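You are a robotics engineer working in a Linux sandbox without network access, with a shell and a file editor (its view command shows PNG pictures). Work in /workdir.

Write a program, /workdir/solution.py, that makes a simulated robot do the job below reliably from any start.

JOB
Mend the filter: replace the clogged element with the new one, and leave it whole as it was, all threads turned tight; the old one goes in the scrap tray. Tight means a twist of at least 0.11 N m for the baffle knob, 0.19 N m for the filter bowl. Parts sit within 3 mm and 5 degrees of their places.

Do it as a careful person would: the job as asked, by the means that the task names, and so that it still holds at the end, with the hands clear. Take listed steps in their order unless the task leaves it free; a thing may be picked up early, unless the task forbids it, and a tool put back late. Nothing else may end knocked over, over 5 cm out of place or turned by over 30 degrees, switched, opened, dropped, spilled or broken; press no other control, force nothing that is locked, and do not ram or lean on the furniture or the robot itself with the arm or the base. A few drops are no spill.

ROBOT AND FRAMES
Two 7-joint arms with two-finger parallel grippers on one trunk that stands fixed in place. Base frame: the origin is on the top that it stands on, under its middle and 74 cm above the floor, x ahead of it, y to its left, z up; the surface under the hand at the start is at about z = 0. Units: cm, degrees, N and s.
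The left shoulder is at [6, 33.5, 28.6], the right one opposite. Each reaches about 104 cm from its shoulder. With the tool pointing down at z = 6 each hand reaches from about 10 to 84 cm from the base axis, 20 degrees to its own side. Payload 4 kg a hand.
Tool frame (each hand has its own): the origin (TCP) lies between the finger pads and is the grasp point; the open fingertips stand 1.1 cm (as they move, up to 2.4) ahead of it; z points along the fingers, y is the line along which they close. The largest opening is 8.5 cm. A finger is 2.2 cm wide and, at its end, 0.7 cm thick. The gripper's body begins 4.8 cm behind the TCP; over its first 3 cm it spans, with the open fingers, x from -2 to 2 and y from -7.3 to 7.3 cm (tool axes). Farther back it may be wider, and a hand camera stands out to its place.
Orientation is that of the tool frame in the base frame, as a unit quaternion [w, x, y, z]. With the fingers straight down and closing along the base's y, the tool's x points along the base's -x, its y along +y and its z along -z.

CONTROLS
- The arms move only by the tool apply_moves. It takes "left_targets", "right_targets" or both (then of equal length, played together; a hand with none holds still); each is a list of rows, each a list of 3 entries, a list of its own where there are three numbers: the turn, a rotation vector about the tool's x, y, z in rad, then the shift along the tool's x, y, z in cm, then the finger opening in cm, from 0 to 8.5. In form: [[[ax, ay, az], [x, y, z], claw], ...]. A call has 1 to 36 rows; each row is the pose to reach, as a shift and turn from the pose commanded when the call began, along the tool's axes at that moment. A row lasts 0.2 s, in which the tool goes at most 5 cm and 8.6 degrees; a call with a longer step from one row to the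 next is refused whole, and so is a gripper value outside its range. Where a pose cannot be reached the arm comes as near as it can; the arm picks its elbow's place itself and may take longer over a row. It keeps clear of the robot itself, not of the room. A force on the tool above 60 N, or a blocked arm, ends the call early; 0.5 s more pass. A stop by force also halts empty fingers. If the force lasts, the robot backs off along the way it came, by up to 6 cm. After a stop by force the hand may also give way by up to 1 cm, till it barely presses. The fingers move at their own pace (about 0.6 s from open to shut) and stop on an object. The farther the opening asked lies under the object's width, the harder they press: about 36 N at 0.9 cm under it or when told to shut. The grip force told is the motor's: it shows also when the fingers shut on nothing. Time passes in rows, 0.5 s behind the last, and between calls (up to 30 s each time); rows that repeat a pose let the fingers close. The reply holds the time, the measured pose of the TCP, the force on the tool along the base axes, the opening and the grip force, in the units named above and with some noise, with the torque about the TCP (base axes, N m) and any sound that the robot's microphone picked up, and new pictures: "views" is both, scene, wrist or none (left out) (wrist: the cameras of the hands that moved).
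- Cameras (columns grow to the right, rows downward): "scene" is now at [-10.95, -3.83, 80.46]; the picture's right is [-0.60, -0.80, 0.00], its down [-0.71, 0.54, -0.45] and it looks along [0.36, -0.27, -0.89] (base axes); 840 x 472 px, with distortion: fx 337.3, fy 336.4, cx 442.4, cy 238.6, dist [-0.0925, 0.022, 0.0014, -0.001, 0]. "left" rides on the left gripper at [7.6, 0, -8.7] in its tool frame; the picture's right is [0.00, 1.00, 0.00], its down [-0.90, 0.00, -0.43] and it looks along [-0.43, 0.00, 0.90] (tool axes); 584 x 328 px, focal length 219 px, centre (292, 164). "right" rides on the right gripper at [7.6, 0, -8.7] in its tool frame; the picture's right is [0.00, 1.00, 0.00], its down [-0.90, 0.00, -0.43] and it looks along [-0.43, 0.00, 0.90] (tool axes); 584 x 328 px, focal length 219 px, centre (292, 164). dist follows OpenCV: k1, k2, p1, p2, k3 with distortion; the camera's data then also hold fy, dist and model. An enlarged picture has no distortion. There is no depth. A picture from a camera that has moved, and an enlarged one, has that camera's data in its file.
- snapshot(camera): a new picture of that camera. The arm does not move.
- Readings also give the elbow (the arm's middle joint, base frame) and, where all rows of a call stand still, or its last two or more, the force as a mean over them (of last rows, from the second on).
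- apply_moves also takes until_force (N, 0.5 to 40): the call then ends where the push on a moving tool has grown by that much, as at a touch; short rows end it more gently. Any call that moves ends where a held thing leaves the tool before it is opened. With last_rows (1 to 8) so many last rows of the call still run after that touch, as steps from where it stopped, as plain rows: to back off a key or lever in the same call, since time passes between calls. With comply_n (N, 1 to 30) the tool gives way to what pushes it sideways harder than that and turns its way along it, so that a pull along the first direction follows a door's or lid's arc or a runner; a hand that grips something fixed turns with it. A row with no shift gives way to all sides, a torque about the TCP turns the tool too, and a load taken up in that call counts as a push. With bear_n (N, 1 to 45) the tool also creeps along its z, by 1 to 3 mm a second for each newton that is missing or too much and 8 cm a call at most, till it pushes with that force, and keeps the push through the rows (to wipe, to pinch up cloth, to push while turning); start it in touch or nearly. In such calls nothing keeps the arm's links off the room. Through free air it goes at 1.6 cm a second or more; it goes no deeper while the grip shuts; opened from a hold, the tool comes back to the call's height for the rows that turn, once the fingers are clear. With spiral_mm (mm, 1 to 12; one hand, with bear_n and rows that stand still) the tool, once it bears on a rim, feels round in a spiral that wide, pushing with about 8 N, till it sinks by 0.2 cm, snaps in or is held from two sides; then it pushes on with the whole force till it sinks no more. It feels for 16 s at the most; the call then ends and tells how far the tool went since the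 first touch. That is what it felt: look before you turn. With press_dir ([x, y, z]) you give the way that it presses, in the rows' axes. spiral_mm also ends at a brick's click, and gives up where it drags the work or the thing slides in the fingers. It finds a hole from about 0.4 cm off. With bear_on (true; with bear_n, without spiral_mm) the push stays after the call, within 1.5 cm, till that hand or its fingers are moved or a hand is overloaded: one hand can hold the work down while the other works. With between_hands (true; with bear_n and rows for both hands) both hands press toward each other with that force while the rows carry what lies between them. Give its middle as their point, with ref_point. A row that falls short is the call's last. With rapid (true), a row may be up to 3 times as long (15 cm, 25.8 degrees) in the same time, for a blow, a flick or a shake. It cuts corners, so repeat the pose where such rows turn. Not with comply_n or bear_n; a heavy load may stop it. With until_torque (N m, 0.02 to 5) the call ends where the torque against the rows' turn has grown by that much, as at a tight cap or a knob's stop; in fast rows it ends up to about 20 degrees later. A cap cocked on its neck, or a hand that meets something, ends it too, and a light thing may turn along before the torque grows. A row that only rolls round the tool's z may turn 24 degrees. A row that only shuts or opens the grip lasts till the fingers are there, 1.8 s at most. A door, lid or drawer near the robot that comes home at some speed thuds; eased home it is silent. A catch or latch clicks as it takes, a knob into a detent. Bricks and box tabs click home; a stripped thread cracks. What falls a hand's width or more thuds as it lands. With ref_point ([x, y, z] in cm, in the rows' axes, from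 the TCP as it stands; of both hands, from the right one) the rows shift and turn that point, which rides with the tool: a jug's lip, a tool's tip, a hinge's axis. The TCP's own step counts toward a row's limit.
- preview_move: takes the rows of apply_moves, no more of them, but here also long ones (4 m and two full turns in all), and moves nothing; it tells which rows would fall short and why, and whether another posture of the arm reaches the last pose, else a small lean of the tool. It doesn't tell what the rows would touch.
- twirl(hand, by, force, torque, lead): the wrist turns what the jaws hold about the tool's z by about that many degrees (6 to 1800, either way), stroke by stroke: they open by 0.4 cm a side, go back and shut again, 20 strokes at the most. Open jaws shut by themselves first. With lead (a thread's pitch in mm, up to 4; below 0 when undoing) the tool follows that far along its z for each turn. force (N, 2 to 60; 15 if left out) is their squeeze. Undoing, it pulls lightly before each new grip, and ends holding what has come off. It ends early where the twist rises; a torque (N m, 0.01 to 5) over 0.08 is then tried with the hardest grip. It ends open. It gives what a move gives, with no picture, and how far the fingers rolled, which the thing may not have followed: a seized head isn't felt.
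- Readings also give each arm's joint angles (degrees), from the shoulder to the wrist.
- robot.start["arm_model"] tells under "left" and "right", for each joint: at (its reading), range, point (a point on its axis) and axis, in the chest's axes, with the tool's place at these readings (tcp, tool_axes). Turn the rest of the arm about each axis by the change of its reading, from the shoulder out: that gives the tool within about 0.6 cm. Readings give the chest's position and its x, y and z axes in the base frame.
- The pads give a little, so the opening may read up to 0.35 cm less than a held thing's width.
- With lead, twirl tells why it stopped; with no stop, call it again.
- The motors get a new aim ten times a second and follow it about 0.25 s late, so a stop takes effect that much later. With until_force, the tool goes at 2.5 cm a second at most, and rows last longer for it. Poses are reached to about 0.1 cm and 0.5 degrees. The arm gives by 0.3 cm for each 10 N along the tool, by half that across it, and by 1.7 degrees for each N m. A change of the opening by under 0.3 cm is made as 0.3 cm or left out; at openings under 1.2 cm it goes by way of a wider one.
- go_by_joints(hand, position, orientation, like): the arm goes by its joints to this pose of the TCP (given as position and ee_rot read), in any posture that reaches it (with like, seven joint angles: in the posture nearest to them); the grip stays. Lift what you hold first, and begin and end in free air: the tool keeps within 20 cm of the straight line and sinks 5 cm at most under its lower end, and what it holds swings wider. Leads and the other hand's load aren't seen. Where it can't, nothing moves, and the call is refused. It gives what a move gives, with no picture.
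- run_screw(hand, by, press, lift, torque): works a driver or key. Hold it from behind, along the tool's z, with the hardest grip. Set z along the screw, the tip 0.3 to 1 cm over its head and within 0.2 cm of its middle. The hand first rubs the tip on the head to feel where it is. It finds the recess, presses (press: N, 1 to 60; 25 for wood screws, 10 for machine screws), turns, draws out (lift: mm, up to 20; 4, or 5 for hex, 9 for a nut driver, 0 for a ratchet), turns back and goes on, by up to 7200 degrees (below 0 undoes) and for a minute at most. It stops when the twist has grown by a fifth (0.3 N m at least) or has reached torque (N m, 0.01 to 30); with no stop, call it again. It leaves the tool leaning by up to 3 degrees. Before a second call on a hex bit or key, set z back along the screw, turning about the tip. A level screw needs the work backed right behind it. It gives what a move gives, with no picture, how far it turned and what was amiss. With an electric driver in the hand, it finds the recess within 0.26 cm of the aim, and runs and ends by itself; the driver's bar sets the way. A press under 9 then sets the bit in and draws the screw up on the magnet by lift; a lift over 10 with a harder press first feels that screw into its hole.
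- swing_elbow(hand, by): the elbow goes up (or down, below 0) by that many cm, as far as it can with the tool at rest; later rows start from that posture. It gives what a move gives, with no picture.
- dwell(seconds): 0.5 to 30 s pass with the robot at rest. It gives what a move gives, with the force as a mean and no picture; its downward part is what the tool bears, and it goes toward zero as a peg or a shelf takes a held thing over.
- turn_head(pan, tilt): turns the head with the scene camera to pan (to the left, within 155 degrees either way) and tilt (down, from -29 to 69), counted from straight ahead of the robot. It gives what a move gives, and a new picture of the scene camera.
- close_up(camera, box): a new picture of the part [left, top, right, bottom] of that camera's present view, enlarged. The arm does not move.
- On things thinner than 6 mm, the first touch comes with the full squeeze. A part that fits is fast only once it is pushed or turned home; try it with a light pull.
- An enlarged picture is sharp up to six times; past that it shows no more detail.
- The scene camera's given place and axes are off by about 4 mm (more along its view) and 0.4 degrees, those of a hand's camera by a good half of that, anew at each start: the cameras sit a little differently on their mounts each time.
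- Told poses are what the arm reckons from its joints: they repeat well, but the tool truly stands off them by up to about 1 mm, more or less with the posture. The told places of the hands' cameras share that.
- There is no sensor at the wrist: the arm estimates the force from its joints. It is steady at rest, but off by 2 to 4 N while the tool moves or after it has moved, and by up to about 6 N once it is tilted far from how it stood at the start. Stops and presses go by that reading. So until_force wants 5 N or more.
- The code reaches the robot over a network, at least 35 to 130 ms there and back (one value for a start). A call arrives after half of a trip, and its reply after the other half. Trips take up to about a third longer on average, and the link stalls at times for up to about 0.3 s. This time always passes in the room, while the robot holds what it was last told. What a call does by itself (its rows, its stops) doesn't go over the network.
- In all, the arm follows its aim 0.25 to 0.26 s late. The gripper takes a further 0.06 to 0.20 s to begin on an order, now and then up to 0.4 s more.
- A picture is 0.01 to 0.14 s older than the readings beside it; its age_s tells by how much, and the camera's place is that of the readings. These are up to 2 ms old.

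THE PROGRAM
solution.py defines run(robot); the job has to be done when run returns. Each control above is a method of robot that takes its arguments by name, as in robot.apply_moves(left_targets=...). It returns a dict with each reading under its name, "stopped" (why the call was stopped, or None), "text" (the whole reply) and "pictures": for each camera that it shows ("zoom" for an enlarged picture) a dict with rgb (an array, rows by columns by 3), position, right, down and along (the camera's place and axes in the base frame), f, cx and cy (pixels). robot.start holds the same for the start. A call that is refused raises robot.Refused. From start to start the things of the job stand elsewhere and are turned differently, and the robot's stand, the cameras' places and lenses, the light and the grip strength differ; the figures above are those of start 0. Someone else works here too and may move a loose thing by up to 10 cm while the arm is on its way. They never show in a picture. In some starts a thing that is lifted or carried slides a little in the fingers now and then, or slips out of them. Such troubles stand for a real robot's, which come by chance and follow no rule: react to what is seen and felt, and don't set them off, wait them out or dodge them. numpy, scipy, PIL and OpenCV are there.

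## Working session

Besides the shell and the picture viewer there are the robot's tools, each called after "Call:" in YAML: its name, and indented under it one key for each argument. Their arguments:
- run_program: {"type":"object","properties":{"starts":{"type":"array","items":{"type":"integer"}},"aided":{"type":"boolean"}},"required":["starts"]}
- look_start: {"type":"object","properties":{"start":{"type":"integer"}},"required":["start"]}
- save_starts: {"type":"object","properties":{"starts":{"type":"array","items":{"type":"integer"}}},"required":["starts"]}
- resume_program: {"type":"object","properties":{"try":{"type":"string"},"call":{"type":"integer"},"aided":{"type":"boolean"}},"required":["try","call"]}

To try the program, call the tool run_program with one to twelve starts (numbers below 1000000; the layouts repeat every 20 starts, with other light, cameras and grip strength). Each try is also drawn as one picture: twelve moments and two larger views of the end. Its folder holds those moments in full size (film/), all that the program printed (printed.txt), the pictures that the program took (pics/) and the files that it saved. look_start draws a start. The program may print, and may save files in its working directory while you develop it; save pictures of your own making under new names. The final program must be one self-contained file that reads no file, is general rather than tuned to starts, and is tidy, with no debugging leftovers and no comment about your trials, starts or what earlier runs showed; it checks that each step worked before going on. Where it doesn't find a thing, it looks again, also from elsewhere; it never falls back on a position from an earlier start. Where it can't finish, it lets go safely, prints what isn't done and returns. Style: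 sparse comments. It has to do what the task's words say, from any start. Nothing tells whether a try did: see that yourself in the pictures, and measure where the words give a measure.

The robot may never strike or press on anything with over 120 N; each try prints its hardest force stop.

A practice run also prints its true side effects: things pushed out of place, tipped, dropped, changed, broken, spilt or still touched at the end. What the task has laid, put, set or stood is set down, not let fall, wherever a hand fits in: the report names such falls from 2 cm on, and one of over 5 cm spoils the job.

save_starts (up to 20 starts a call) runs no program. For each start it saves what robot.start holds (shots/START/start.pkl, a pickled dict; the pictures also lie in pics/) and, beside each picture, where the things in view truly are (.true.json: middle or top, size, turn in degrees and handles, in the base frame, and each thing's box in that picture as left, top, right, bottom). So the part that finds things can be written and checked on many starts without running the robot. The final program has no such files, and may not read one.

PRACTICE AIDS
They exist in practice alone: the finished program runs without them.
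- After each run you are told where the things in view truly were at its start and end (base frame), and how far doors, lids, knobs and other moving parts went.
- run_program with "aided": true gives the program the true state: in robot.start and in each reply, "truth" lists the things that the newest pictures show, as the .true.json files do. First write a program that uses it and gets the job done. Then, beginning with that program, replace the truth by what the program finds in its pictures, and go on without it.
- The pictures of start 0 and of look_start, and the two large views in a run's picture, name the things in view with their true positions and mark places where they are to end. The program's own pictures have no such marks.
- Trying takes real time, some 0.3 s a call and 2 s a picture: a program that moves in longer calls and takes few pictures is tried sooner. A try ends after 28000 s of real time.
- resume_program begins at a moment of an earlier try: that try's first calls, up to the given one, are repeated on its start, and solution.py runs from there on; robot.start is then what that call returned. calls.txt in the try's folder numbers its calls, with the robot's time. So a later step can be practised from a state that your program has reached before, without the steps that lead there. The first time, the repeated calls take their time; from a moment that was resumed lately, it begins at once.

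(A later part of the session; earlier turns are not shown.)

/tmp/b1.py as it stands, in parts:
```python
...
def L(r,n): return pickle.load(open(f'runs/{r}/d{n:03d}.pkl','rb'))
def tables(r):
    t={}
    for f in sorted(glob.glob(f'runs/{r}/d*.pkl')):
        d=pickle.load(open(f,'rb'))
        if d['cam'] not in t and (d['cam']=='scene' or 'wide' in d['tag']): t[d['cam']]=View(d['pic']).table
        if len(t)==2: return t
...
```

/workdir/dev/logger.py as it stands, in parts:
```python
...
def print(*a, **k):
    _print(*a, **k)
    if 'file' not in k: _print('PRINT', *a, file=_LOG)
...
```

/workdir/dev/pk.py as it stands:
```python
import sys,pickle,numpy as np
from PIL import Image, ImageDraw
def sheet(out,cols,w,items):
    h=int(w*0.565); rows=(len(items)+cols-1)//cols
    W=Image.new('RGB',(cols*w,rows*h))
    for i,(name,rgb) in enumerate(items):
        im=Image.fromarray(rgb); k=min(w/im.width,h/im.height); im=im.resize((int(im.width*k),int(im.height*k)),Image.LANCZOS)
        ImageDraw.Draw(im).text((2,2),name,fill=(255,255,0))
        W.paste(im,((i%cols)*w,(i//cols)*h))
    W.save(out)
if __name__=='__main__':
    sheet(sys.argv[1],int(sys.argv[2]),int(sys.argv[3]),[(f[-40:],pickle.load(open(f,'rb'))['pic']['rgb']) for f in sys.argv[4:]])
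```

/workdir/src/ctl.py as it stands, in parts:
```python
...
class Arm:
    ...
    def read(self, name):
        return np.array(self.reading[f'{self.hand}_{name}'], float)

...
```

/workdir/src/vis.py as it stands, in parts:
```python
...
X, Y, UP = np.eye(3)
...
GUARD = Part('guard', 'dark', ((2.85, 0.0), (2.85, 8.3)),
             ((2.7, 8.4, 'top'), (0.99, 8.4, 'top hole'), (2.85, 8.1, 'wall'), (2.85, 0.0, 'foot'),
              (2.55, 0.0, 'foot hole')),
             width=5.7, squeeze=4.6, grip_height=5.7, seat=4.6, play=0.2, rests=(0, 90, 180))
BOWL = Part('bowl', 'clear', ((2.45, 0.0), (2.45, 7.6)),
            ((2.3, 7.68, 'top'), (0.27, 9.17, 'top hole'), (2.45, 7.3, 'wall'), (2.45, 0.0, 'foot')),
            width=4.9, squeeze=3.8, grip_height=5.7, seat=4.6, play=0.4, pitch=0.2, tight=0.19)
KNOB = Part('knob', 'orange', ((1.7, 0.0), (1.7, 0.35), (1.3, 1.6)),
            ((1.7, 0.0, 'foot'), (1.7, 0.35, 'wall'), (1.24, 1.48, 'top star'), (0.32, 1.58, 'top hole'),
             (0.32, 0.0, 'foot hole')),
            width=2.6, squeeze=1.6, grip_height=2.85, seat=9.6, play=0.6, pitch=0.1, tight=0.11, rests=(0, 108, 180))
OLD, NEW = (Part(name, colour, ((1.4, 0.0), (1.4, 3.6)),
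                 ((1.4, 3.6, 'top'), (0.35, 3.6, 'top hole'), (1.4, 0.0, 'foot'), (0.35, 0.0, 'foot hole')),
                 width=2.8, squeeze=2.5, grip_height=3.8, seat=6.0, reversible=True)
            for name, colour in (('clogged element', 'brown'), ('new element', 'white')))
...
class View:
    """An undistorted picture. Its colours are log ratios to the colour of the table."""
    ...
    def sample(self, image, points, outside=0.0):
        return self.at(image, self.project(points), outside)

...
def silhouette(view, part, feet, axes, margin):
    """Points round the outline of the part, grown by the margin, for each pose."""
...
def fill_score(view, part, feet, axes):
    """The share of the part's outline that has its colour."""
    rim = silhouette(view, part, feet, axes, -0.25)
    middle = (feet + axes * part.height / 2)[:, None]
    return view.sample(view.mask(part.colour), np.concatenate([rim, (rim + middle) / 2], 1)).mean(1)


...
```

Call:
run_program:
  starts: [300,302,304,308,309,310,311,312,313,314,315,318]
  aided: true

```text
start 300: the program ran to its end; ended at 541 s after 357 calls; force stops 0; side effects: none; picture: runs/018_start300/film.png
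truly, at the start (base frame, cm): new element middle [40.1, 0.9, 1.8], turned -91.0 degrees; filter bowl middle [26.0, -2.0, 9.2], turned -90.0 degrees; bowl guard middle [26.0, -2.0, 8.8], turned -90.0 degrees; clogged element middle [26.0, -2.0, 7.8], turned -90.0 degrees; scrap tray top [12.7, -3.9, 0.4], turned -112.0 degrees; push-in bulb middle [45.5, 33.1, 3.2], turned -90.0 degrees; socket sleeve middle [39.4, 32.8, 1.3], turned -90.0 degrees; push-in bulb middle [45.5, 38.9, 3.2], turned -90.0 degrees; leaflet middle [57.7, -5.3, 13.3], turned -86.0 degrees; socket sleeve middle [39.1, 38.6, 1.3], turned -90.0 degrees; spacer ring middle [33.2, 39.1, 0.5], turned -90.0 degrees; push-in bulb middle [45.5, 44.7, 3.2], turned -90.0 degrees; socket sleeve middle [38.8, 44.4, 1.3], turned -90.0 degrees; spacer ring middle [31.6, 44.8, 0.5], turned -90.0 degrees; push-in bulb middle [45.5, 50.5, 3.2], turned -90.0 degrees; socket sleeve middle [38.5, 50.2, 1.3], turned -90.0 degrees
truly, at the end (base frame, cm): swirl ring middle [26.0, -1.9, 5.3], turned -90.0 degrees; new element middle [26.0, -2.0, 7.8], turned -120.0 degrees; baffle knob middle [26.0, -2.0, 10.4], turned 173.0 degrees; filter bowl middle [26.0, -2.0, 9.2], turned -20.0 degrees; bowl guard middle [26.0, -2.0, 8.8], turned -92.0 degrees; clogged element middle [13.3, -4.0, 2.2], turned -89.0 degrees; scrap tray top [12.7, -3.9, 0.4], turned -112.0 degrees; scrap tray middle [12.7, -3.9, 1.4], turned -112.0 degrees; leaflet middle [57.7, -5.3, 13.3], turned -86.0 degrees; push-in bulb middle [45.5, 44.7, 3.2], turned -90.0 degrees; push-in bulb middle [45.5, 38.9, 3.2], turned -90.0 degrees; push-in bulb middle [45.5, 50.5, 3.2], turned -90.0 degrees; push-in bulb middle [45.5, 33.1, 3.2],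 turned -90.0 degrees; socket sleeve middle [38.8, 44.4, 1.3], turned -90.0 degrees; socket sleeve middle [39.1, 38.6, 1.3], turned -90.0 degrees; socket sleeve middle [38.5, 50.2, 1.3], turned -90.0 degrees
The filter is mended.
time 541.4

start 302: the program ran to its end; ended at 565 s after 360 calls; force stops 0; side effects: none; picture: runs/018_start302/film.png
truly, at the start (base frame, cm): new element middle [12.1, 15.9, 1.8], turned -77.0 degrees; filter bowl middle [21.0, 3.0, 9.2], turned -90.0 degrees; bowl guard middle [21.0, 3.0, 8.8], turned -90.0 degrees; scrap tray top [17.6, -14.5, 0.4], turned -85.0 degrees; leaflet middle [51.4, 10.2, 13.3], turned -73.0 degrees; push-in bulb middle [40.5, 38.1, 3.2], turned -90.0 degrees; push-in bulb middle [40.5, 43.9, 3.2], turned -90.0 degrees; socket sleeve middle [34.4, 37.8, 1.3], turned -90.0 degrees; push-in bulb middle [40.5, 49.7, 3.2], turned -90.0 degrees; socket sleeve middle [34.1, 43.6, 1.3], turned -90.0 degrees; scrap tray middle [17.6, -14.5, 1.4], turned -85.0 degrees; socket sleeve middle [33.8, 49.4, 1.3], turned -90.0 degrees; spacer ring middle [28.2, 44.1, 0.5], turned -90.0 degrees; push-in bulb middle [40.5, 55.5, 3.2], turned -90.0 degrees
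truly, at the end (base frame, cm): swirl ring middle [21.0, 3.0, 5.3], turned -90.0 degrees; new element middle [21.0, 3.0, 7.8], turned -76.0 degrees; baffle knob middle [21.0, 3.0, 10.4], turned 118.0 degrees; filter bowl middle [21.0, 3.0, 9.2], turned -21.0 degrees; bowl guard middle [21.0, 3.0, 8.8], turned 149.0 degrees; clogged element middle [17.8, -14.4, 2.2], turned -91.0 degrees; scrap tray top [17.6, -14.5, 0.4], turned -85.0 degrees; scrap tray middle [17.6, -14.5, 1.4], turned -85.0 degrees; leaflet middle [51.4, 10.2, 13.3], turned -73.0 degrees; push-in bulb middle [40.5, 43.9, 3.2], turned -90.0 degrees; push-in bulb middle [40.5, 38.1, 3.2], turned -90.0 degrees; push-in bulb middle [40.5, 49.7, 3.2], turned -90.0 degrees; socket sleeve middle [34.1, 43.6, 1.3], turned -90.0 degrees; socket sleeve middle [34.4, 37.8, 1.3], turned -90.0 degrees; push-in bulb middle [40.5, 55.5, 3.2], turned -90.0 degrees; socket sleeve middle [33.8, 49.4, 1.3], turned -90.0 degrees
The guard: it slipped out of the fingers.
The filter is mended.
time 565.3

start 304: the program ran to its end; ended at 681 s after 443 calls; force stops 0; side effects: none; picture: runs/018_start304/film.png
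truly, at the start (base frame, cm): new element middle [31.2, 11.6, 1.8], turned -121.0 degrees; baffle knob middle [21.0, 3.0, 10.4], turned -90.0 degrees; filter bowl middle [21.0, 3.0, 9.2], turned -90.0 degrees; bowl guard middle [21.0, 3.0, 8.8], turned -90.0 degrees; scrap tray top [28.7, -10.5, 0.4], turned -120.0 degrees; push-in bulb middle [40.5, 38.1, 3.2], turned -90.0 degrees; leaflet middle [50.2, -5.7, 13.3], turned -95.0 degrees; socket sleeve middle [34.4, 37.8, 1.3], turned -90.0 degrees; push-in bulb middle [40.5, 43.9, 3.2], turned -90.0 degrees; scrap tray middle [28.7, -10.5, 1.4], turned -120.0 degrees; socket sleeve middle [34.1, 43.6, 1.3], turned -90.0 degrees; push-in bulb middle [40.5, 49.7, 3.2], turned -90.0 degrees; spacer ring middle [28.2, 44.1, 0.5], turned -90.0 degrees; socket sleeve middle [33.8, 49.4, 1.3], turned -90.0 degrees
truly, at the end (base frame, cm): swirl ring middle [21.0, 3.0, 5.3], turned -90.0 degrees; new element middle [21.0, 3.0, 7.8], turned -137.0 degrees; baffle knob middle [21.0, 3.0, 10.4], turned 45.0 degrees; filter bowl middle [21.0, 3.0, 9.2], turned -43.0 degrees; bowl guard middle [21.0, 3.0, 8.8], turned -91.0 degrees; clogged element middle [29.0, -10.1, 2.2], turned -90.0 degrees; scrap tray top [28.7, -10.5, 0.4], turned -120.0 degrees; scrap tray middle [28.7, -10.5, 1.4], turned -120.0 degrees; leaflet middle [50.2, -5.7, 13.3], turned -95.0 degrees; push-in bulb middle [40.5, 43.9, 3.2], turned -90.0 degrees; push-in bulb middle [40.5, 38.1, 3.2], turned -90.0 degrees; push-in bulb middle [40.5, 49.7, 3.2], turned -90.0 degrees; socket sleeve middle [34.1, 43.6, 1.3], turned -90.0 degrees; socket sleeve middle [34.4, 37.8, 1.3], turned -90.0 degrees; push-in bulb middle [40.5, 55.5, 3.2], turned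 -90.0 degrees; socket sleeve middle [33.8, 49.4, 1.3], turned -90.0 degrees
The knob: something is in the way of the fingers.
The knob: it slipped out of the fingers.
The knob: it was askew in the fingers.
The knob: it was askew in the fingers.
The filter is mended.
time 681.1

start 308: the program ran to its end; ended at 692 s after 500 calls; force stops 0; side effects: none; picture: runs/018_start308/film.png
truly, at the start (base frame, cm): new element middle [29.1, 10.8, 1.8], turned 111.0 degrees; baffle knob middle [26.0, -2.0, 10.4], turned -90.0 degrees; filter bowl middle [26.0, -2.0, 9.2], turned -90.0 degrees; bowl guard middle [26.0, -2.0, 8.8], turned -90.0 degrees; clogged element middle [26.0, -2.0, 7.8], turned -90.0 degrees; scrap tray top [33.4, -25.3, 0.4], turned -123.0 degrees; leaflet middle [55.8, 2.0, 13.3], turned -101.0 degrees; scrap tray middle [33.4, -25.3, 1.4], turned -123.0 degrees; push-in bulb middle [45.5, 33.1, 3.2], turned -90.0 degrees; socket sleeve middle [39.4, 32.8, 1.3], turned -90.0 degrees
truly, at the end (base frame, cm): swirl ring middle [26.0, -2.0, 5.3], turned -90.0 degrees; new element middle [25.9, -2.0, 7.8], turned 111.0 degrees; baffle knob middle [26.0, -2.0, 10.4], turned -22.0 degrees; filter bowl middle [26.0, -2.0, 9.2], turned -18.0 degrees; bowl guard middle [26.0, -2.0, 8.8], turned -93.0 degrees; clogged element middle [33.5, -24.8, 2.2], turned -90.0 degrees; scrap tray top [33.4, -25.3, 0.4], turned -123.0 degrees; leaflet middle [55.8, 2.0, 13.3], turned -101.0 degrees; scrap tray middle [33.4, -25.3, 1.4], turned -123.0 degrees; push-in bulb middle [45.5, 44.7, 3.2], turned -90.0 degrees; push-in bulb middle [45.5, 38.9, 3.2], turned -90.0 degrees; push-in bulb middle [45.5, 50.5, 3.2], turned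 -90.0 degrees; push-in bulb middle [45.5, 33.1, 3.2], turned -90.0 degrees; socket sleeve middle [38.8, 44.4, 1.3], turned -90.0 degrees; socket sleeve middle [39.1, 38.6, 1.3], turned -90.0 degrees; socket sleeve middle [38.5, 50.2, 1.3], turned -90.0 degrees
The knob: it slipped out of the fingers.
The knob: it was askew in the fingers.
The knob: something is in the way under it.
The knob: it was askew in the fingers.
The knob: it was askew in the fingers.
The knob: it was askew in the fingers.
The filter is mended.
time 691.9

start 309: the program ran to its end; ended at 558 s after 334 calls; force stops 0; side effects: none; picture: runs/018_start309/film.png
truly, at the start (base frame, cm): new element middle [29.0, 9.7, 1.8], turned -157.0 degrees; filter bowl middle [21.0, -2.0, 9.2], turned -90.0 degrees; bowl guard middle [21.0, -2.0, 8.8], turned -90.0 degrees; scrap tray top [19.9, -22.6, 0.4], turned -62.0 degrees; leaflet middle [53.0, 8.4, 13.3], turned -92.0 degrees; push-in bulb middle [40.5, 33.1, 3.2], turned -90.0 degrees; scrap tray middle [19.9, -22.6, 1.4], turned -62.0 degrees
truly, at the end (base frame, cm): swirl ring middle [21.0, -2.0, 5.3], turned -90.0 degrees; new element middle [21.0, -2.0, 7.8], turned -157.0 degrees; baffle knob middle [21.0, -2.0, 10.4], turned 140.0 degrees; filter bowl middle [21.0, -2.0, 9.2], turned -26.0 degrees; bowl guard middle [21.0, -2.0, 8.8], turned -91.0 degrees; clogged element middle [19.1, -23.0, 2.2], turned -90.0 degrees; scrap tray top [19.9, -22.6, 0.4], turned -62.0 degrees; scrap tray middle [19.9, -22.6, 1.4], turned -62.0 degrees; push-in bulb middle [40.5, 44.7, 3.2], turned -90.0 degrees; push-in bulb middle [40.5, 38.9, 3.2], turned -90.0 degrees; leaflet middle [53.0, 8.4, 13.3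], turned -92.0 degrees; push-in bulb middle [40.5, 50.5, 3.2], turned -90.0 degrees; push-in bulb middle [40.5, 33.1, 3.2], turned -90.0 degrees; socket sleeve middle [33.8, 44.4, 1.3], turned -90.0 degrees; socket sleeve middle [34.1, 38.6, 1.3], turned -90.0 degrees; socket sleeve middle [33.5, 50.2, 1.3], turned -90.0 degrees
The filter is mended.
time 557.9

start 310: the program ran to its end; ended at 543 s after 337 calls; force stops 0; side effects: none; picture: runs/018_start310/film.png
truly, at the start (base frame, cm): new element middle [8.5, -3.3, 1.8], turned -42.0 degrees; filter bowl middle [21.0, -2.0, 9.2], turned -90.0 degrees; bowl guard middle [21.0, -2.0, 8.8], turned -90.0 degrees; clogged element middle [21.0, -2.0, 7.8], turned -90.0 degrees; scrap tray top [31.0, -19.4, 0.4], turned -108.0 degrees; leaflet middle [54.1, -3.9, 13.3], turned -95.0 degrees; scrap tray middle [31.0, -19.4, 1.4], turned -108.0 degrees; push-in bulb middle [40.5, 33.1, 3.2], turned -90.0 degrees; socket sleeve middle [34.4, 32.8, 1.3], turned -90.0 degrees
truly, at the end (base frame, cm): swirl ring middle [21.0, -2.0, 5.3], turned -90.0 degrees; new element middle [21.0, -2.0, 7.8], turned -26.0 degrees; baffle knob middle [21.0, -2.0, 10.4], turned 145.0 degrees; filter bowl middle [21.0, -2.0, 9.2], turned -25.0 degrees; bowl guard middle [21.0, -2.0, 8.8], turned -91.0 degrees; clogged element middle [30.8, -19.1, 2.2], turned -90.0 degrees; scrap tray top [31.0, -19.4, 0.4], turned -108.0 degrees; scrap tray middle [31.0, -19.4, 1.4], turned -108.0 degrees; leaflet middle [54.1, -3.9, 13.3], turned -95.0 degrees; push-in bulb middle [40.5, 44.7, 3.2], turned -90.0 degrees; push-in bulb middle [40.5, 38.9, 3.2], turned -90.0 degrees; push-in bulb middle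 [40.5, 50.5, 3.2], turned -90.0 degrees; push-in bulb middle [40.5, 33.1, 3.2], turned -90.0 degrees; socket sleeve middle [33.8, 44.4, 1.3], turned -90.0 degrees; socket sleeve middle [34.1, 38.6, 1.3], turned -90.0 degrees; socket sleeve middle [33.5, 50.2, 1.3], turned -90.0 degrees
The filter is mended.
time 542.9

start 311: the program ran to its end; ended at 577 s after 377 calls; force stops 0; side effects: none; picture: runs/018_start311/film.png
truly, at the start (base frame, cm): new element middle [17.7, 10.1, 1.8], turned -106.0 degrees; baffle knob middle [26.0, -2.0, 10.4], turned -90.0 degrees; filter bowl middle [26.0, -2.0, 9.2], turned -90.0 degrees; bowl guard middle [26.0, -2.0, 8.8], turned -90.0 degrees; scrap tray top [25.9, -19.8, 0.4], turned -94.0 degrees; leaflet middle [54.6, 1.4, 13.3], turned -85.0 degrees; scrap tray middle [25.9, -19.8, 1.4], turned -94.0 degrees
truly, at the end (base frame, cm): swirl ring middle [26.0, -2.0, 5.3], turned -90.0 degrees; new element middle [26.0, -2.0, 7.8], turned -105.0 degrees; baffle knob middle [26.0, -2.0, 10.4], turned 155.0 degrees; filter bowl middle [26.0, -2.0, 9.2], turned -23.0 degrees; bowl guard middle [26.0, -2.0, 8.8], turned -91.0 degrees; clogged element middle [25.4, -19.8, 2.2], turned -91.0 degrees; scrap tray top [25.9, -19.8, 0.4], turned -94.0 degrees; scrap tray middle [25.9, -19.8, 1.4], turned -94.0 degrees; leaflet middle [54.6, 1.4, 13.3], turned -85.0 degrees; push-in bulb middle [45.5, 44.7, 3.2], turned -90.0 degrees; push-in bulb middle [45.5, 38.9, 3.2], turned -90.0 degrees; push-in bulb middle [45.5, 50.5, 3.2], turned -90.0 degrees; push-in bulb middle [45.5, 33.1, 3.2], turned -90.0 degrees; socket sleeve middle [38.8, 44.4, 1.3], turned -90.0 degrees; socket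 sleeve middle [39.1, 38.6, 1.3], turned -90.0 degrees; socket sleeve middle [38.5, 50.2, 1.3], turned -90.0 degrees
The filter is mended.
time 576.7

start 312: the program ran to its end; ended at 557 s after 347 calls; force stops 0; side effects: none; picture: runs/018_start312/film.png
truly, at the start (base frame, cm): new element middle [8.4, 6.9, 1.8], turned -177.0 degrees; filter bowl middle [26.0, -2.0, 9.2], turned -90.0 degrees; bowl guard middle [26.0, -2.0, 8.8], turned -90.0 degrees; scrap tray top [37.3, 6.1, 0.4], turned 108.0 degrees; push-in bulb middle [45.5, 33.1, 3.2], turned -90.0 degrees; leaflet middle [58.3, -9.3, 13.3], turned -81.0 degrees; push-in bulb middle [45.5, 38.9, 3.2], turned -90.0 degrees; socket sleeve middle [39.4, 32.8, 1.3], turned -90.0 degrees; socket sleeve middle [39.1, 38.6, 1.3], turned -90.0 degrees; push-in bulb middle [45.5, 44.7, 3.2], turned -90.0 degrees; scrap tray middle [37.3, 6.1, 1.4], turned 108.0 degrees; socket sleeve middle [38.8, 44.4, 1.3], turned -90.0 degrees; spacer ring middle [33.2, 39.1, 0.5], turned -90.0 degrees; push-in bulb middle [45.5, 50.5, 3.2], turned -90.0 degrees; spacer ring middle [31.6, 44.8, 0.5], turned -90.0 degrees; socket sleeve middle [38.5, 50.2, 1.3], turned -90.0 degrees
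truly, at the end (base frame, cm): swirl ring middle [26.0, -2.0, 5.3], turned -90.0 degrees; new element middle [26.0, -2.0, 7.8], turned -177.0 degrees; baffle knob middle [26.0, -2.0, 10.4], turned -134.0 degrees; filter bowl middle [26.0, -2.0, 9.2], turned -18.0 degrees; bowl guard middle [26.0, -2.0, 8.8], turned -91.0 degrees; clogged element middle [37.3, 6.1, 2.2], turned -90.0 degrees; scrap tray top [37.3, 6.1, 0.4], turned 108.0 degrees; scrap tray middle [37.3, 6.1, 1.4], turned 108.0 degrees; leaflet middle [58.3, -9.3, 13.3], turned -81.0 degrees; push-in bulb middle [45.5, 44.7, 3.2], turned -90.0 degrees; push-in bulb middle [45.5, 38.9, 3.2], turned -90.0 degrees; push-in bulb middle [45.5, 50.5, 3.2], turned -90.0 degrees; push-in bulb middle [45.5, 33.1, 3.2], turned -90.0 degrees; socket sleeve middle [38.8, 44.4, 1.3], turned -90.0 degrees; socket sleeve middle [39.1, 38.6, 1.3], turned -90.0 degrees; socket sleeve middle [38.5, 50.2, 1.3], turned -90.0 degrees
The filter is mended.
time 557.0

start 313: the program ran to its end; ended at 534 s after 367 calls; force stops 0; side effects: none; picture: runs/018_start313/film.png
truly, at the start (base frame, cm): new element middle [31.2, 6.0, 1.8], turned 7.0 degrees; filter bowl middle [21.0, 3.0, 9.2], turned -90.0 degrees; bowl guard middle [21.0, 3.0, 8.8], turned -90.0 degrees; scrap tray top [21.4, -21.5, 0.4], turned -128.0 degrees; leaflet middle [48.4, -0.7, 13.3], turned -84.0 degrees; push-in bulb middle [40.5, 38.1, 3.2], turned -90.0 degrees; socket sleeve middle [34.4, 37.8, 1.3], turned -90.0 degrees; scrap tray middle [21.4, -21.5, 1.4], turned -128.0 degrees; push-in bulb middle [40.5, 43.9, 3.2], turned -90.0 degrees
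truly, at the end (base frame, cm): swirl ring middle [21.0, 3.0, 5.3], turned -90.0 degrees; new element middle [20.9, 3.0, 7.8], turned 81.0 degrees; baffle knob middle [21.0, 3.0, 10.4], turned 146.0 degrees; filter bowl middle [12.0, 15.0, 4.6], turned -27.0 degrees; bowl guard middle [31.2, -6.9, 4.2], turned -91.0 degrees; clogged element middle [21.2, -21.6, 2.2], turned -92.0 degrees; scrap tray top [21.4, -21.5, 0.4], turned -128.0 degrees; push-in bulb middle [40.5, 43.9, 3.2], turned -90.0 degrees; push-in bulb middle [40.5, 38.1, 3.2], turned -90.0 degrees; push-in bulb middle [40.5, 49.7, 3.2], turned -90.0 degrees; socket sleeve middle [34.1, 43.6, 1.3], turned -90.0 degrees; socket sleeve middle [34.4, 37.8, 1.3], turned -90.0 degrees; push-in bulb middle [40.5, 55.5, 3.2], turned -90.0 degrees; socket sleeve middle [33.8, 49.4, 1.3], turned -90.0 degrees; spacer ring middle [28.2, 44.1, 0.5], turned -90.0 degrees; socket sleeve middle [33.5, 55.2, 1.3], turned -90.0 degrees
Stopped: the bowl cannot be found. Not done: screw on the bowl, put back the guard, scrap the clogged element.
time 533.5

start 314: the program ran to its end; ended at 547 s after 349 calls; force stops 0; side effects: none; picture: runs/018_start314/film.png
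truly, at the start (base frame, cm): new element middle [30.2, -2.9, 1.8], turned 152.0 degrees; filter bowl middle [21.0, -12.0, 9.2], turned -90.0 degrees; bowl guard middle [21.0, -12.0, 8.8], turned -90.0 degrees; scrap tray top [26.4, -27.6, 0.4], turned -69.0 degrees; leaflet middle [51.3, -23.0, 13.3], turned -98.0 degrees; push-in bulb middle [40.5, 23.1, 3.2], turned -90.0 degrees; socket sleeve middle [34.4, 22.8, 1.3], turned -90.0 degrees; push-in bulb middle [40.5, 28.9, 3.2], turned -90.0 degrees
truly, at the end (base frame, cm): new element middle [21.0, -12.0, 7.8], turned -178.0 degrees; baffle knob middle [21.0, -12.0, 10.4], turned 164.0 degrees; filter bowl middle [21.0, -12.0, 9.2], turned -15.0 degrees; bowl guard middle [21.0, -12.0, 8.8], turned -91.0 degrees; clogged element middle [26.2, -28.1, 2.2], turned -91.0 degrees; scrap tray top [26.4, -27.6, 0.4], turned -69.0 degrees; scrap tray middle [26.4, -27.6, 1.4], turned -69.0 degrees; leaflet middle [51.3, -23.0, 13.3], turned -98.0 degrees; push-in bulb middle [40.5, 40.5, 3.2], turned -90.0 degrees; push-in bulb middle [40.5, 34.7, 3.2], turned -90.0 degrees; leaflet middle [56.9, 50.0, 13.3], turned -90.0 degrees; socket sleeve middle [33.5, 40.2, 1.3], turned -90.0 degrees; push-in bulb middle [40.5, 28.9, 3.2], turned -90.0 degrees; pendant stem middle [29.0, 52.0, 11.6], turned -90.0 degrees; socket sleeve middle [33.8, 34.4, 1.3], turned -90.0 degrees; spacer ring middle [25.5, 40.5, 0.5], turned -90.0 degrees
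The filter is mended.
time 547.4

start 315: the program ran to its end; ended at 584 s after 340 calls; force stops 0; side effects: none; picture: runs/018_start315/film.png
truly, at the start (base frame, cm): new element middle [29.7, -1.6, 1.8], turned -130.0 degrees; baffle knob middle [21.0, 3.0, 10.4], turned -90.0 degrees; filter bowl middle [21.0, 3.0, 9.2], turned -90.0 degrees; bowl guard middle [21.0, 3.0, 8.8], turned -90.0 degrees; scrap tray top [19.5, -13.1, 0.4], turned -108.0 degrees; leaflet middle [48.2, 4.8, 13.3], turned -94.0 degrees; scrap tray middle [19.5, -13.1, 1.4], turned -108.0 degrees
truly, at the end (base frame, cm): swirl ring middle [21.0, 3.0, 5.3], turned -90.0 degrees; new element middle [21.0, 3.0, 7.8], turned -131.0 degrees; baffle knob middle [21.0, 3.0, 10.4], turned 142.0 degrees; filter bowl middle [21.0, 3.0, 9.2], turned -28.0 degrees; bowl guard middle [21.0, 3.0, 8.8], turned -90.0 degrees; clogged element middle [19.6, -13.1, 2.2], turned -90.0 degrees; scrap tray top [19.5, -13.1, 0.4], turned -108.0 degrees; scrap tray middle [19.5, -13.1, 1.4], turned -108.0 degrees; leaflet middle [48.2, 4.8, 13.3], turned -94.0 degrees; push-in bulb middle [40.5, 43.9, 3.2], turned -90.0 degrees; push-in bulb middle [40.5, 38.1, 3.2], turned -90.0 degrees; push-in bulb middle [40.5, 49.7, 3.2], turned -90.0 degrees; socket sleeve middle [34.1, 43.6, 1.3], turned -90.0 degrees; socket sleeve middle [34.4, 37.8, 1.3], turned -90.0 degrees; push-in bulb middle [40.5, 55.5, 3.2], turned -90.0 degrees; socket sleeve middle [33.8, 49.4, 1.3], turned -90.0 degrees
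The filter is mended.
time 584.3

start 318: the program ran to its end; ended at 544 s after 350 calls; force stops 0; side effects: none; picture: runs/018_start318/film.png
truly, at the start (base frame, cm): new element middle [27.9, 9.4, 1.8], turned 144.0 degrees; filter bowl middle [16.0, -2.0, 9.2], turned -90.0 degrees; bowl guard middle [16.0, -2.0, 8.8], turned -90.0 degrees; scrap tray top [21.0, -21.3, 0.4], turned -101.0 degrees; leaflet middle [47.2, -3.4, 13.3], turned -75.0 degrees; push-in bulb middle [35.5, 33.1, 3.2], turned -90.0 degrees; socket sleeve middle [29.4, 32.8, 1.3], turned -90.0 degrees; scrap tray middle [21.0, -21.3, 1.4], turned -101.0 degrees; push-in bulb middle [35.5, 38.9, 3.2], turned -90.0 degrees
truly, at the end (base frame, cm): swirl ring middle [16.0, -2.0, 5.3], turned -90.0 degrees; new element middle [16.1, -2.0, 7.8], turned 143.0 degrees; baffle knob middle [16.0, -2.0, 10.4], turned 157.0 degrees; filter bowl middle [16.0, -2.0, 9.2], turned -18.0 degrees; bowl guard middle [16.0, -2.0, 8.8], turned -92.0 degrees; clogged element middle [19.7, -22.2, 2.2], turned -84.0 degrees; scrap tray top [21.0, -21.3, 0.4], turned -101.0 degrees; scrap tray middle [21.0, -21.3, 1.4], turned -101.0 degrees; leaflet middle [47.2, -3.4, 13.3], turned -75.0 degrees; push-in bulb middle [35.5, 44.7, 3.2], turned -90.0 degrees; push-in bulb middle [35.5, 38.9, 3.2], turned -90.0 degrees; push-in bulb middle [35.5, 50.5, 3.2], turned -90.0 degrees; push-in bulb middle [35.5, 33.1, 3.2], turned -90.0 degrees; leaflet middle [51.9, 60.0, 13.3], turned -90.0 degrees; socket sleeve middle [29.1, 38.6, 1.3], turned -90.0 degrees; socket sleeve middle [28.8, 44.4, 1.3], turned -90.0 degrees
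The filter is mended.
time 544.2
```

```bash
cd /workdir && cat > dev/v.sh <<'E'
#!/bin/bash
# v.sh run from to [filter-out regex]
sed -n "$2,$3p" /workdir/runs/$1/log.txt | grep -v "preview\|TRAY\|snapshot\|survey/scene${4:+\\|$4}" | sed 's/  */ /g; s/\[ /[/g; s/ \]/]/g; s/ j7=\S*//; s/stopped in row.*/STOP/; s/ Tz=\S*//; s/stops so far.*//; s/ moved=\[[^]]*\]//; s/{.camera.*//; s/{.until_force.*}//' | cut -c1-${W:-165}
E
chmod +x dev/v.sh; grep -n "^==\|PRINT" runs/018_start313/log.txt | cut -c1-60; L=$(grep -n "^== bowl mount" runs/018_start313/log.txt | cut -d: -f1); dev/v.sh 018_start313 $L $((L+70))
```

```text
18:== guard park stroke None axis [20.95  3.01] shift [ 0.21
42:== bowl park stroke [-262.27   57.73] axis [20.95  3.01] 
99:== knob park stroke [-262.27   57.73] axis [20.95  3.01] 
164:== clogged element scrap stroke [-262.27   57.73] axis [
203:== new element mount stroke [-262.27   57.73] axis [20.9
238:== knob mount stroke [-262.27   57.73] axis [20.95  3.01
319:== bowl mount stroke [-262.27   57.73] axis [20.95  3.01
418:PRINT Stopped: the bowl cannot be found. Not done: screw
== bowl mount stroke [-262.27 57.73] axis [20.95 3.01] shift [0.21 0.19 -0.17]
290 t=453.1 pick_up/locate/travel p=[21.11 8.45 15.94] yaw=-134 F=[1.5 0.3 -0.7] w=7.1 g=0.1 
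 GUESS bowl [([11.6, 15.2], 0, 0.74), ([6.5, -4.5], 90, 0.3), ([28.8, -14.5], 90, 0.21), ([26.0, -28.8], 0, 0.21)] [12.0, 15.0, 4.6]
294 t=455.8 locate/examine/travel p=[11.39 14.95 13.58] yaw=-149 F=[0.5 -1.3 0.7] w=7.1 g=0.1 
295 t=456.5 locate/examine/travel p=[11.57 15.19 13.6] yaw=-150 F=[1.1 -1.3 -0.8] w=7.1 g=0.0 
296 close_up pick_up/locate/examine/close 
 FIT bowl foot=[12. 15.04 0.] tilt=0.0 score=0.60 fill=0.17 err=[0. 0.04 -0.01] ttilt=0 tyaw=-27.0
 CHOSE None
299 t=458.8 locate/examine/travel p=[7.1 -0.86 13.52] yaw=-165 F=[1. 0.1 0.8] w=7.1 g=0.1 
300 close_up pick_up/locate/examine/close 
 CHOSE None
302 t=462.7 locate/examine/travel p=[32.26 -13.34 13.56] yaw=-90 F=[1.5 -0.7 0.3] w=7.1 g=0.0 
303 close_up pick_up/locate/examine/close 
 CHOSE None
304 t=468.8 pick_up/locate/travel p=[20.89 2.94 30.01] yaw=120 F=[0.9 -0.7 -1.] w=4.83 g=0.0 
 GUESS bowl [([12.0, 15.2], 0, 0.59), ([2.4, 15.2], 0, 0.38), ([6.5, -4.5], 90, 0.25), ([17.0, 28.4], 90, 0.22)] [12.0, 15.0, 4.6]
 GUESS bowl [([12.0, 15.2], 0, 0.76), ([2.4, 15.2], 0, 0.44), ([6.5, -4.5], 90, 0.3), ([17.0, 28.4], 90, 0.22)] [12.0, 15.0, 4.6]
308 t=474.1 locate/examine/travel p=[11.95 15.15 13.57] yaw=-150 F=[-0.6 0. 0.6] w=7.1 g=0.1 
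309 close_up pick_up/locate/examine/close 
 FIT bowl foot=[11.99 15. 0.] tilt=0.0 score=0.60 fill=0.25 err=[-0.01 -0. -0.01] ttilt=0 tyaw=-27.0
 CHOSE None
311 t=476.1 locate/examine/travel p=[2.38 15.14 13.54] yaw=-150 F=[1.2 -1.9 -0.5] w=7.1 g=0.1 
312 close_up pick_up/locate/examine/close 
 CHOSE None
315 t=478.4 locate/examine/travel p=[7.14 -0.84 13.53] yaw=-165 F=[0.9 -2. -0.5] w=7.1 g=0.1 
316 close_up pick_up/locate/examine/close 
 CHOSE None
317 t=483.6 pick_up/locate/travel p=[20.89 2.91 29.97] yaw=-60 F=[0.9 -0.9 -0.6] w=4.83 g=0.1 
 GUESS bowl [([7.9, -2.5], 90, 0.52), ([12.8, 15.2], 0, 0.41), ([21.2, -18.0], 0, 0.22), ([38.1, -0.4], 90, 0.17)] [12.0, 15.0, 4.6]
 GUESS bowl [([12.8, 15.2], 0, 0.59), ([7.9, -2.5], 90, 0.33), ([22.8, 8.0], 0, 0.32), ([21.2, -18.0], 0, 0.22)] [12.0, 15.0, 4.6]
321 t=489.1 locate/examine/travel p=[12.8 15.16 13.59] yaw=-150 F=[1.7 -1.2 -0.2] w=7.1 g=0.0 
322 close_up pick_up/locate/examine/close 
 FIT bowl foot=[11.98 15.01 0.] tilt=0.0 score=0.60 fill=0.22 err=[-0.02 0.01 -0.01] ttilt=0 tyaw=-27.0
 CHOSE None
324 t=491.3 locate/examine/travel p=[7.16 1.13 13.54] yaw=-150 F=[2.2 1. -0.8] w=7.1 g=0.0 
325 close_up pick_up/locate/examine/close 
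 CHOSE None
327 t=493.7 locate/examine/travel p=[22.83 7.96 13.57] yaw=-150 F=[1. 0.1 0.1] w=7.1 g=0.1 
328 close_up pick_up/locate/examine/close 
 CHOSE None
329 t=497.0 pick_up/locate/travel p=[29.96 -0.11 31.99] yaw=180 F=[1. -0.6 -0.8] w=4.83 g=0.0 
 GUESS bowl [([12.8, 15.2], 0, 0.57), ([18.6, 7.6], 90, 0.36), ([6.5, -4.5], 90, 0.3), ([10.0, 28.7], 90, 0.15)] [12.0, 15.0, 4.6]
333 t=500.6 locate/examine/travel p=[12.78 15.18 13.53] yaw=-150 F=[2.6 -1.4 -0.2] w=7.1 g=0.1 
334 close_up pick_up/locate/examine/close 
 FIT bowl foot=[11.99 15.04 0.] tilt=0.0 score=0.60 fill=0.18 err=[-0.01 0.04 -0.01] ttilt=0 tyaw=-27.0
 CHOSE None
336 t=502.6 locate/examine/travel p=[22.37 7.52 13.62] yaw=-135 F=[1. -1.3 -0.8] w=7.1 g=0.0 
337 close_up pick_up/locate/examine/close 
 CHOSE None
340 t=505.6 locate/examine/travel p=[7.15 -0.92 13.53] yaw=-165 F=[-0.2 -0.4 0.2] w=7.1 g=0.1 
341 close_up pick_up/locate/examine/close 
 CHOSE None
342 t=509.5 pick_up/locate/travel p=[23.99 15.95 32.02] yaw=-180 F=[2.3 -0.1 0.3] w=4.83 g=0.0 
 GUESS bowl [([6.5, -4.5], 90, 0.55), ([12.0, 15.2], 0, 0.44), ([33.6, -11.7], 90, 0.22), ([10.0, 28.7], 90, 0.15)] [12.0, 15.0, 4.6]
```

```bash
cd /workdir && cat /tmp/b1.py; ls runs/018_start313/*.pkl | tr '\n' ' ' | sed 's/runs.018_start313.//g' | cut -c1-600; python3 dev/pk.py /tmp/s.png 2 700 runs/018_start313/d291.pkl runs/018_start313/d292.pkl runs/018_start313/d296.pkl $(grep -B1 "FIT bowl.*foot=\[12\." runs/018_start313/log.txt | grep close_up | head -1 | awk '{printf "runs/018_start313/d%03d.pkl", $1}')
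```

```text
import sys; sys.path.insert(0,'/workdir/src')
from vis import *
import pickle,glob
from PIL import Image
np.set_printoptions(precision=2,suppress=True,linewidth=200)
def L(r,n): return pickle.load(open(f'runs/{r}/d{n:03d}.pkl','rb'))
def tables(r):
    t={}
    for f in sorted(glob.glob(f'runs/{r}/d*.pkl')):
        d=pickle.load(open(f,'rb'))
        if d['cam'] not in t and (d['cam']=='scene' or 'wide' in d['tag']): t[d['cam']]=View(d['pic']).table
        if len(t)==2: return t
if __name__=='__main__':
    rows=[]
    for r,n in (('013_start218',166),('013_start218',167),('013_start218',170),('012_start217',240)):
        d=L(r,n); v=View(d['pic'],0,tables(r)[d['cam']]); c=v.colours
        t=[t for t in d['truth'] if t['name']=='clogged element'][0]; px=v.project(np.array(t['centre'])); s=int(6*v.f/np.linalg.norm(v.eye-t['centre']))
        print(r,n,c.shape,s/6,v.table)
        x,y=px.astype(int); crop=lambda a:cv2.resize(np.ascontiguousarray(a[max(y-s,0):y+s,max(x-s,0):x+s]),(300,300),interpolation=cv2.INTER_NEAREST)
        g=lambda a,k:np.dstack([np.clip(128+a*k,0,255)]*3).astype(np.uint8)
        rows.append(np.hstack([crop(d['pic']['rgb']),crop(g(c[...,0],600)),crop(g(c[...,1],600)),crop(g(c[...,2],200)),crop(g(v.mask('brown')-.5,255))]))
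    Image.fromarray(np.vstack(rows)).save('/tmp/a.png')
d005.pkl d007.pkl d009.pkl d011.pkl d012.pkl d013.pkl d022.pkl d023.pkl d024.pkl d027.pkl d034.pkl d057.pkl d058.pkl d059.pkl d066.pkl d073.pkl d076.pkl d077.pkl d080.pkl d083.pkl d086.pkl d129.pkl d130.pkl d131.pkl d138.pkl d145.pkl d154.pkl d157.pkl d158.pkl d161.pkl d168.pkl d169.pkl d172.pkl d175.pkl d180.pkl d181.pkl d184.pkl d189.pkl d203.pkl d209.pkl d214.pkl d215.pkl d218.pkl d223.pkl d227.pkl d286.pkl d291.pkl d292.pkl d296.pkl d300.pkl d303.pkl d305.pkl d306.pkl d309.pkl d312.pkl d316.pkl d318.pkl d319.pkl d322.pkl d325.pkl d328.pkl d330.pkl d331.pkl d334.pkl d337.pkl d341.pkl d343.p
```

View /tmp/s.png

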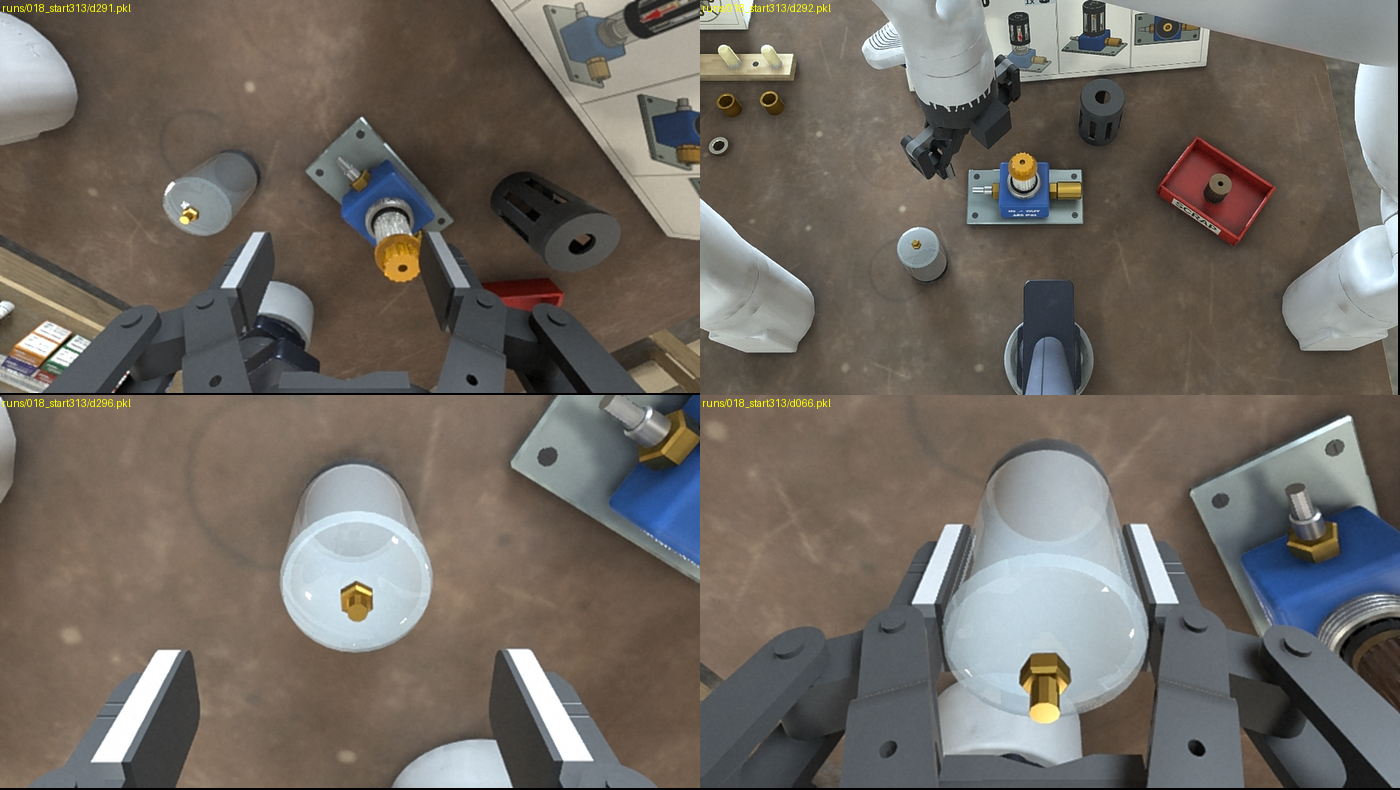

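```bash
cd /workdir && cat > /tmp/c1.py <<'E'
exec(open('/tmp/b1.py').read().split("if __name__")[0])
import re,collections
from multiprocessing import Pool
P={'guard':GUARD,'bowl':BOWL,'knob':KNOB,'clogged element':OLD,'new element':NEW}
def one(r):
    T=tables(r); out=[]; last=None
    for l in open(f'runs/{r}/log.txt'):
        m=re.match(r'(\d+) close_up (\S+)',l)
        if m: last=int(m[1]),m[2]
        m=re.match(r'\s+FIT (.*) foot=\[(.*?)\] tilt=(\S+).*score=(\S+).* err=\[(.*?)\] ttilt=(\S+)',l)
        if m and last and 'inspect' not in last[1] and float(m[3])<5 and float(m[6])<5 and np.abs(np.array(m[5].split(),float)).max()<0.4:
            part=P[m[1]]; d=L(r,last[0]); v=View(d['pic'],0,T['right']); foot=np.array(m[2].split(),float)[None]
            rim=silhouette(v,part,foot,UP[None],-0.25); mid=(foot+UP*part.height/2)[:,None]
            c=v.sample(v.colours,np.concatenate([rim,(rim+mid)/2],1))[0]
            out.append((r,part.name,'filter' if foot[0,2]>2 else 'table',float(m[4]),fill_score(v,part,foot,UP[None])[0],np.percentile(c[:,2],[15,85]),np.percentile(-c[:,0]-c[:,1],[15,85]),np.percentile(c[:,0],[15,85]),np.percentile(c[:,1],[15,85]))); last=None
    return out
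if __name__=='__main__':
    runs=[r.split('/')[1] for r in sorted(glob.glob('runs/0*/log.txt')) if r[5:8]>='012' and r[5:8] not in('015','016','017')]
    with Pool(4) as p: R=sum(p.map(one,runs),[])
    G=collections.defaultdict(list)
    for x in R: G[x[1],x[2]].append(x)
    for k,v in sorted(G.items()):
        s=np.array([x[3] for x in v]); f=np.array([x[4] for x in v])
        rng=lambda i:(round(float(min(x[i][0] for x in v)),2),round(float(max(x[i][1] for x in v)),2))
        print(k,len(v),'score',np.percentile(s,[0,10,50]),'fill',np.percentile(f,[0,10,50]),'light',rng(5),'cool',rng(6),'red',rng(7),'yel',rng(8),'worst',v[f.argmin()][0])
E
nproc; time python3 /tmp/c1.py
```

```text
2
('bowl', 'filter') 19 score [0.62 0.64 0.65] fill [0.66 0.69 0.77] light (-0.05, 0.78) cool (0.08, 0.66) red (-0.31, -0.07) yel (-0.36, 0.0) worst 018_start318
('bowl', 'table') 47 score [0.58 0.59 0.6 ] fill [0.2  0.27 0.87] light (-0.18, 1.19) cool (0.05, 0.47) red (-0.25, -0.03) yel (-0.22, -0.0) worst 018_start313
('guard', 'filter') 55 score [0.6  0.61 0.64] fill [0.8  0.86 0.9 ] light (-0.75, 0.39) cool (0.22, 0.47) red (-0.24, -0.1) yel (-0.25, -0.1) worst 012_start207
('guard', 'table') 46 score [0.55 0.57 0.6 ] fill [0.63 0.68 0.9 ] light (-0.73, 0.29) cool (0.07, 0.5) red (-0.26, -0.05) yel (-0.25, -0.02) worst 018_start311
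('knob', 'filter') 30 score [0.73 0.74 0.78] fill [0.93 0.98 1.  ] light (-0.24, 0.58) cool (-1.76, -0.4) red (-0.23, 0.21) yel (0.57, 1.56) worst 018_start309
('knob', 'table') 50 score [0.64 0.75 0.8 ] fill [0.89 0.96 1.  ] light (-0.58, 0.89) cool (-1.6, -0.14) red (-0.18, 0.27) yel (0.22, 1.39) worst 013_start210
('new element', 'filter') 20 score [0.62 0.67 0.7 ] fill [0.8  0.85 0.92] light (0.16, 1.1) cool (0.16, 0.47) red (-0.24, -0.12) yel (-0.24, -0.05) worst 018_start309
('new element', 'table') 25 score [0.67 0.71 0.74] fill [0.49 0.62 0.85] light (-0.04, 1.13) cool (0.1, 0.47) red (-0.28, -0.09) yel (-0.23, -0.01) worst 018_start313
real	0m2.727s
user	0m4.549s
sys	0m0.341s
```

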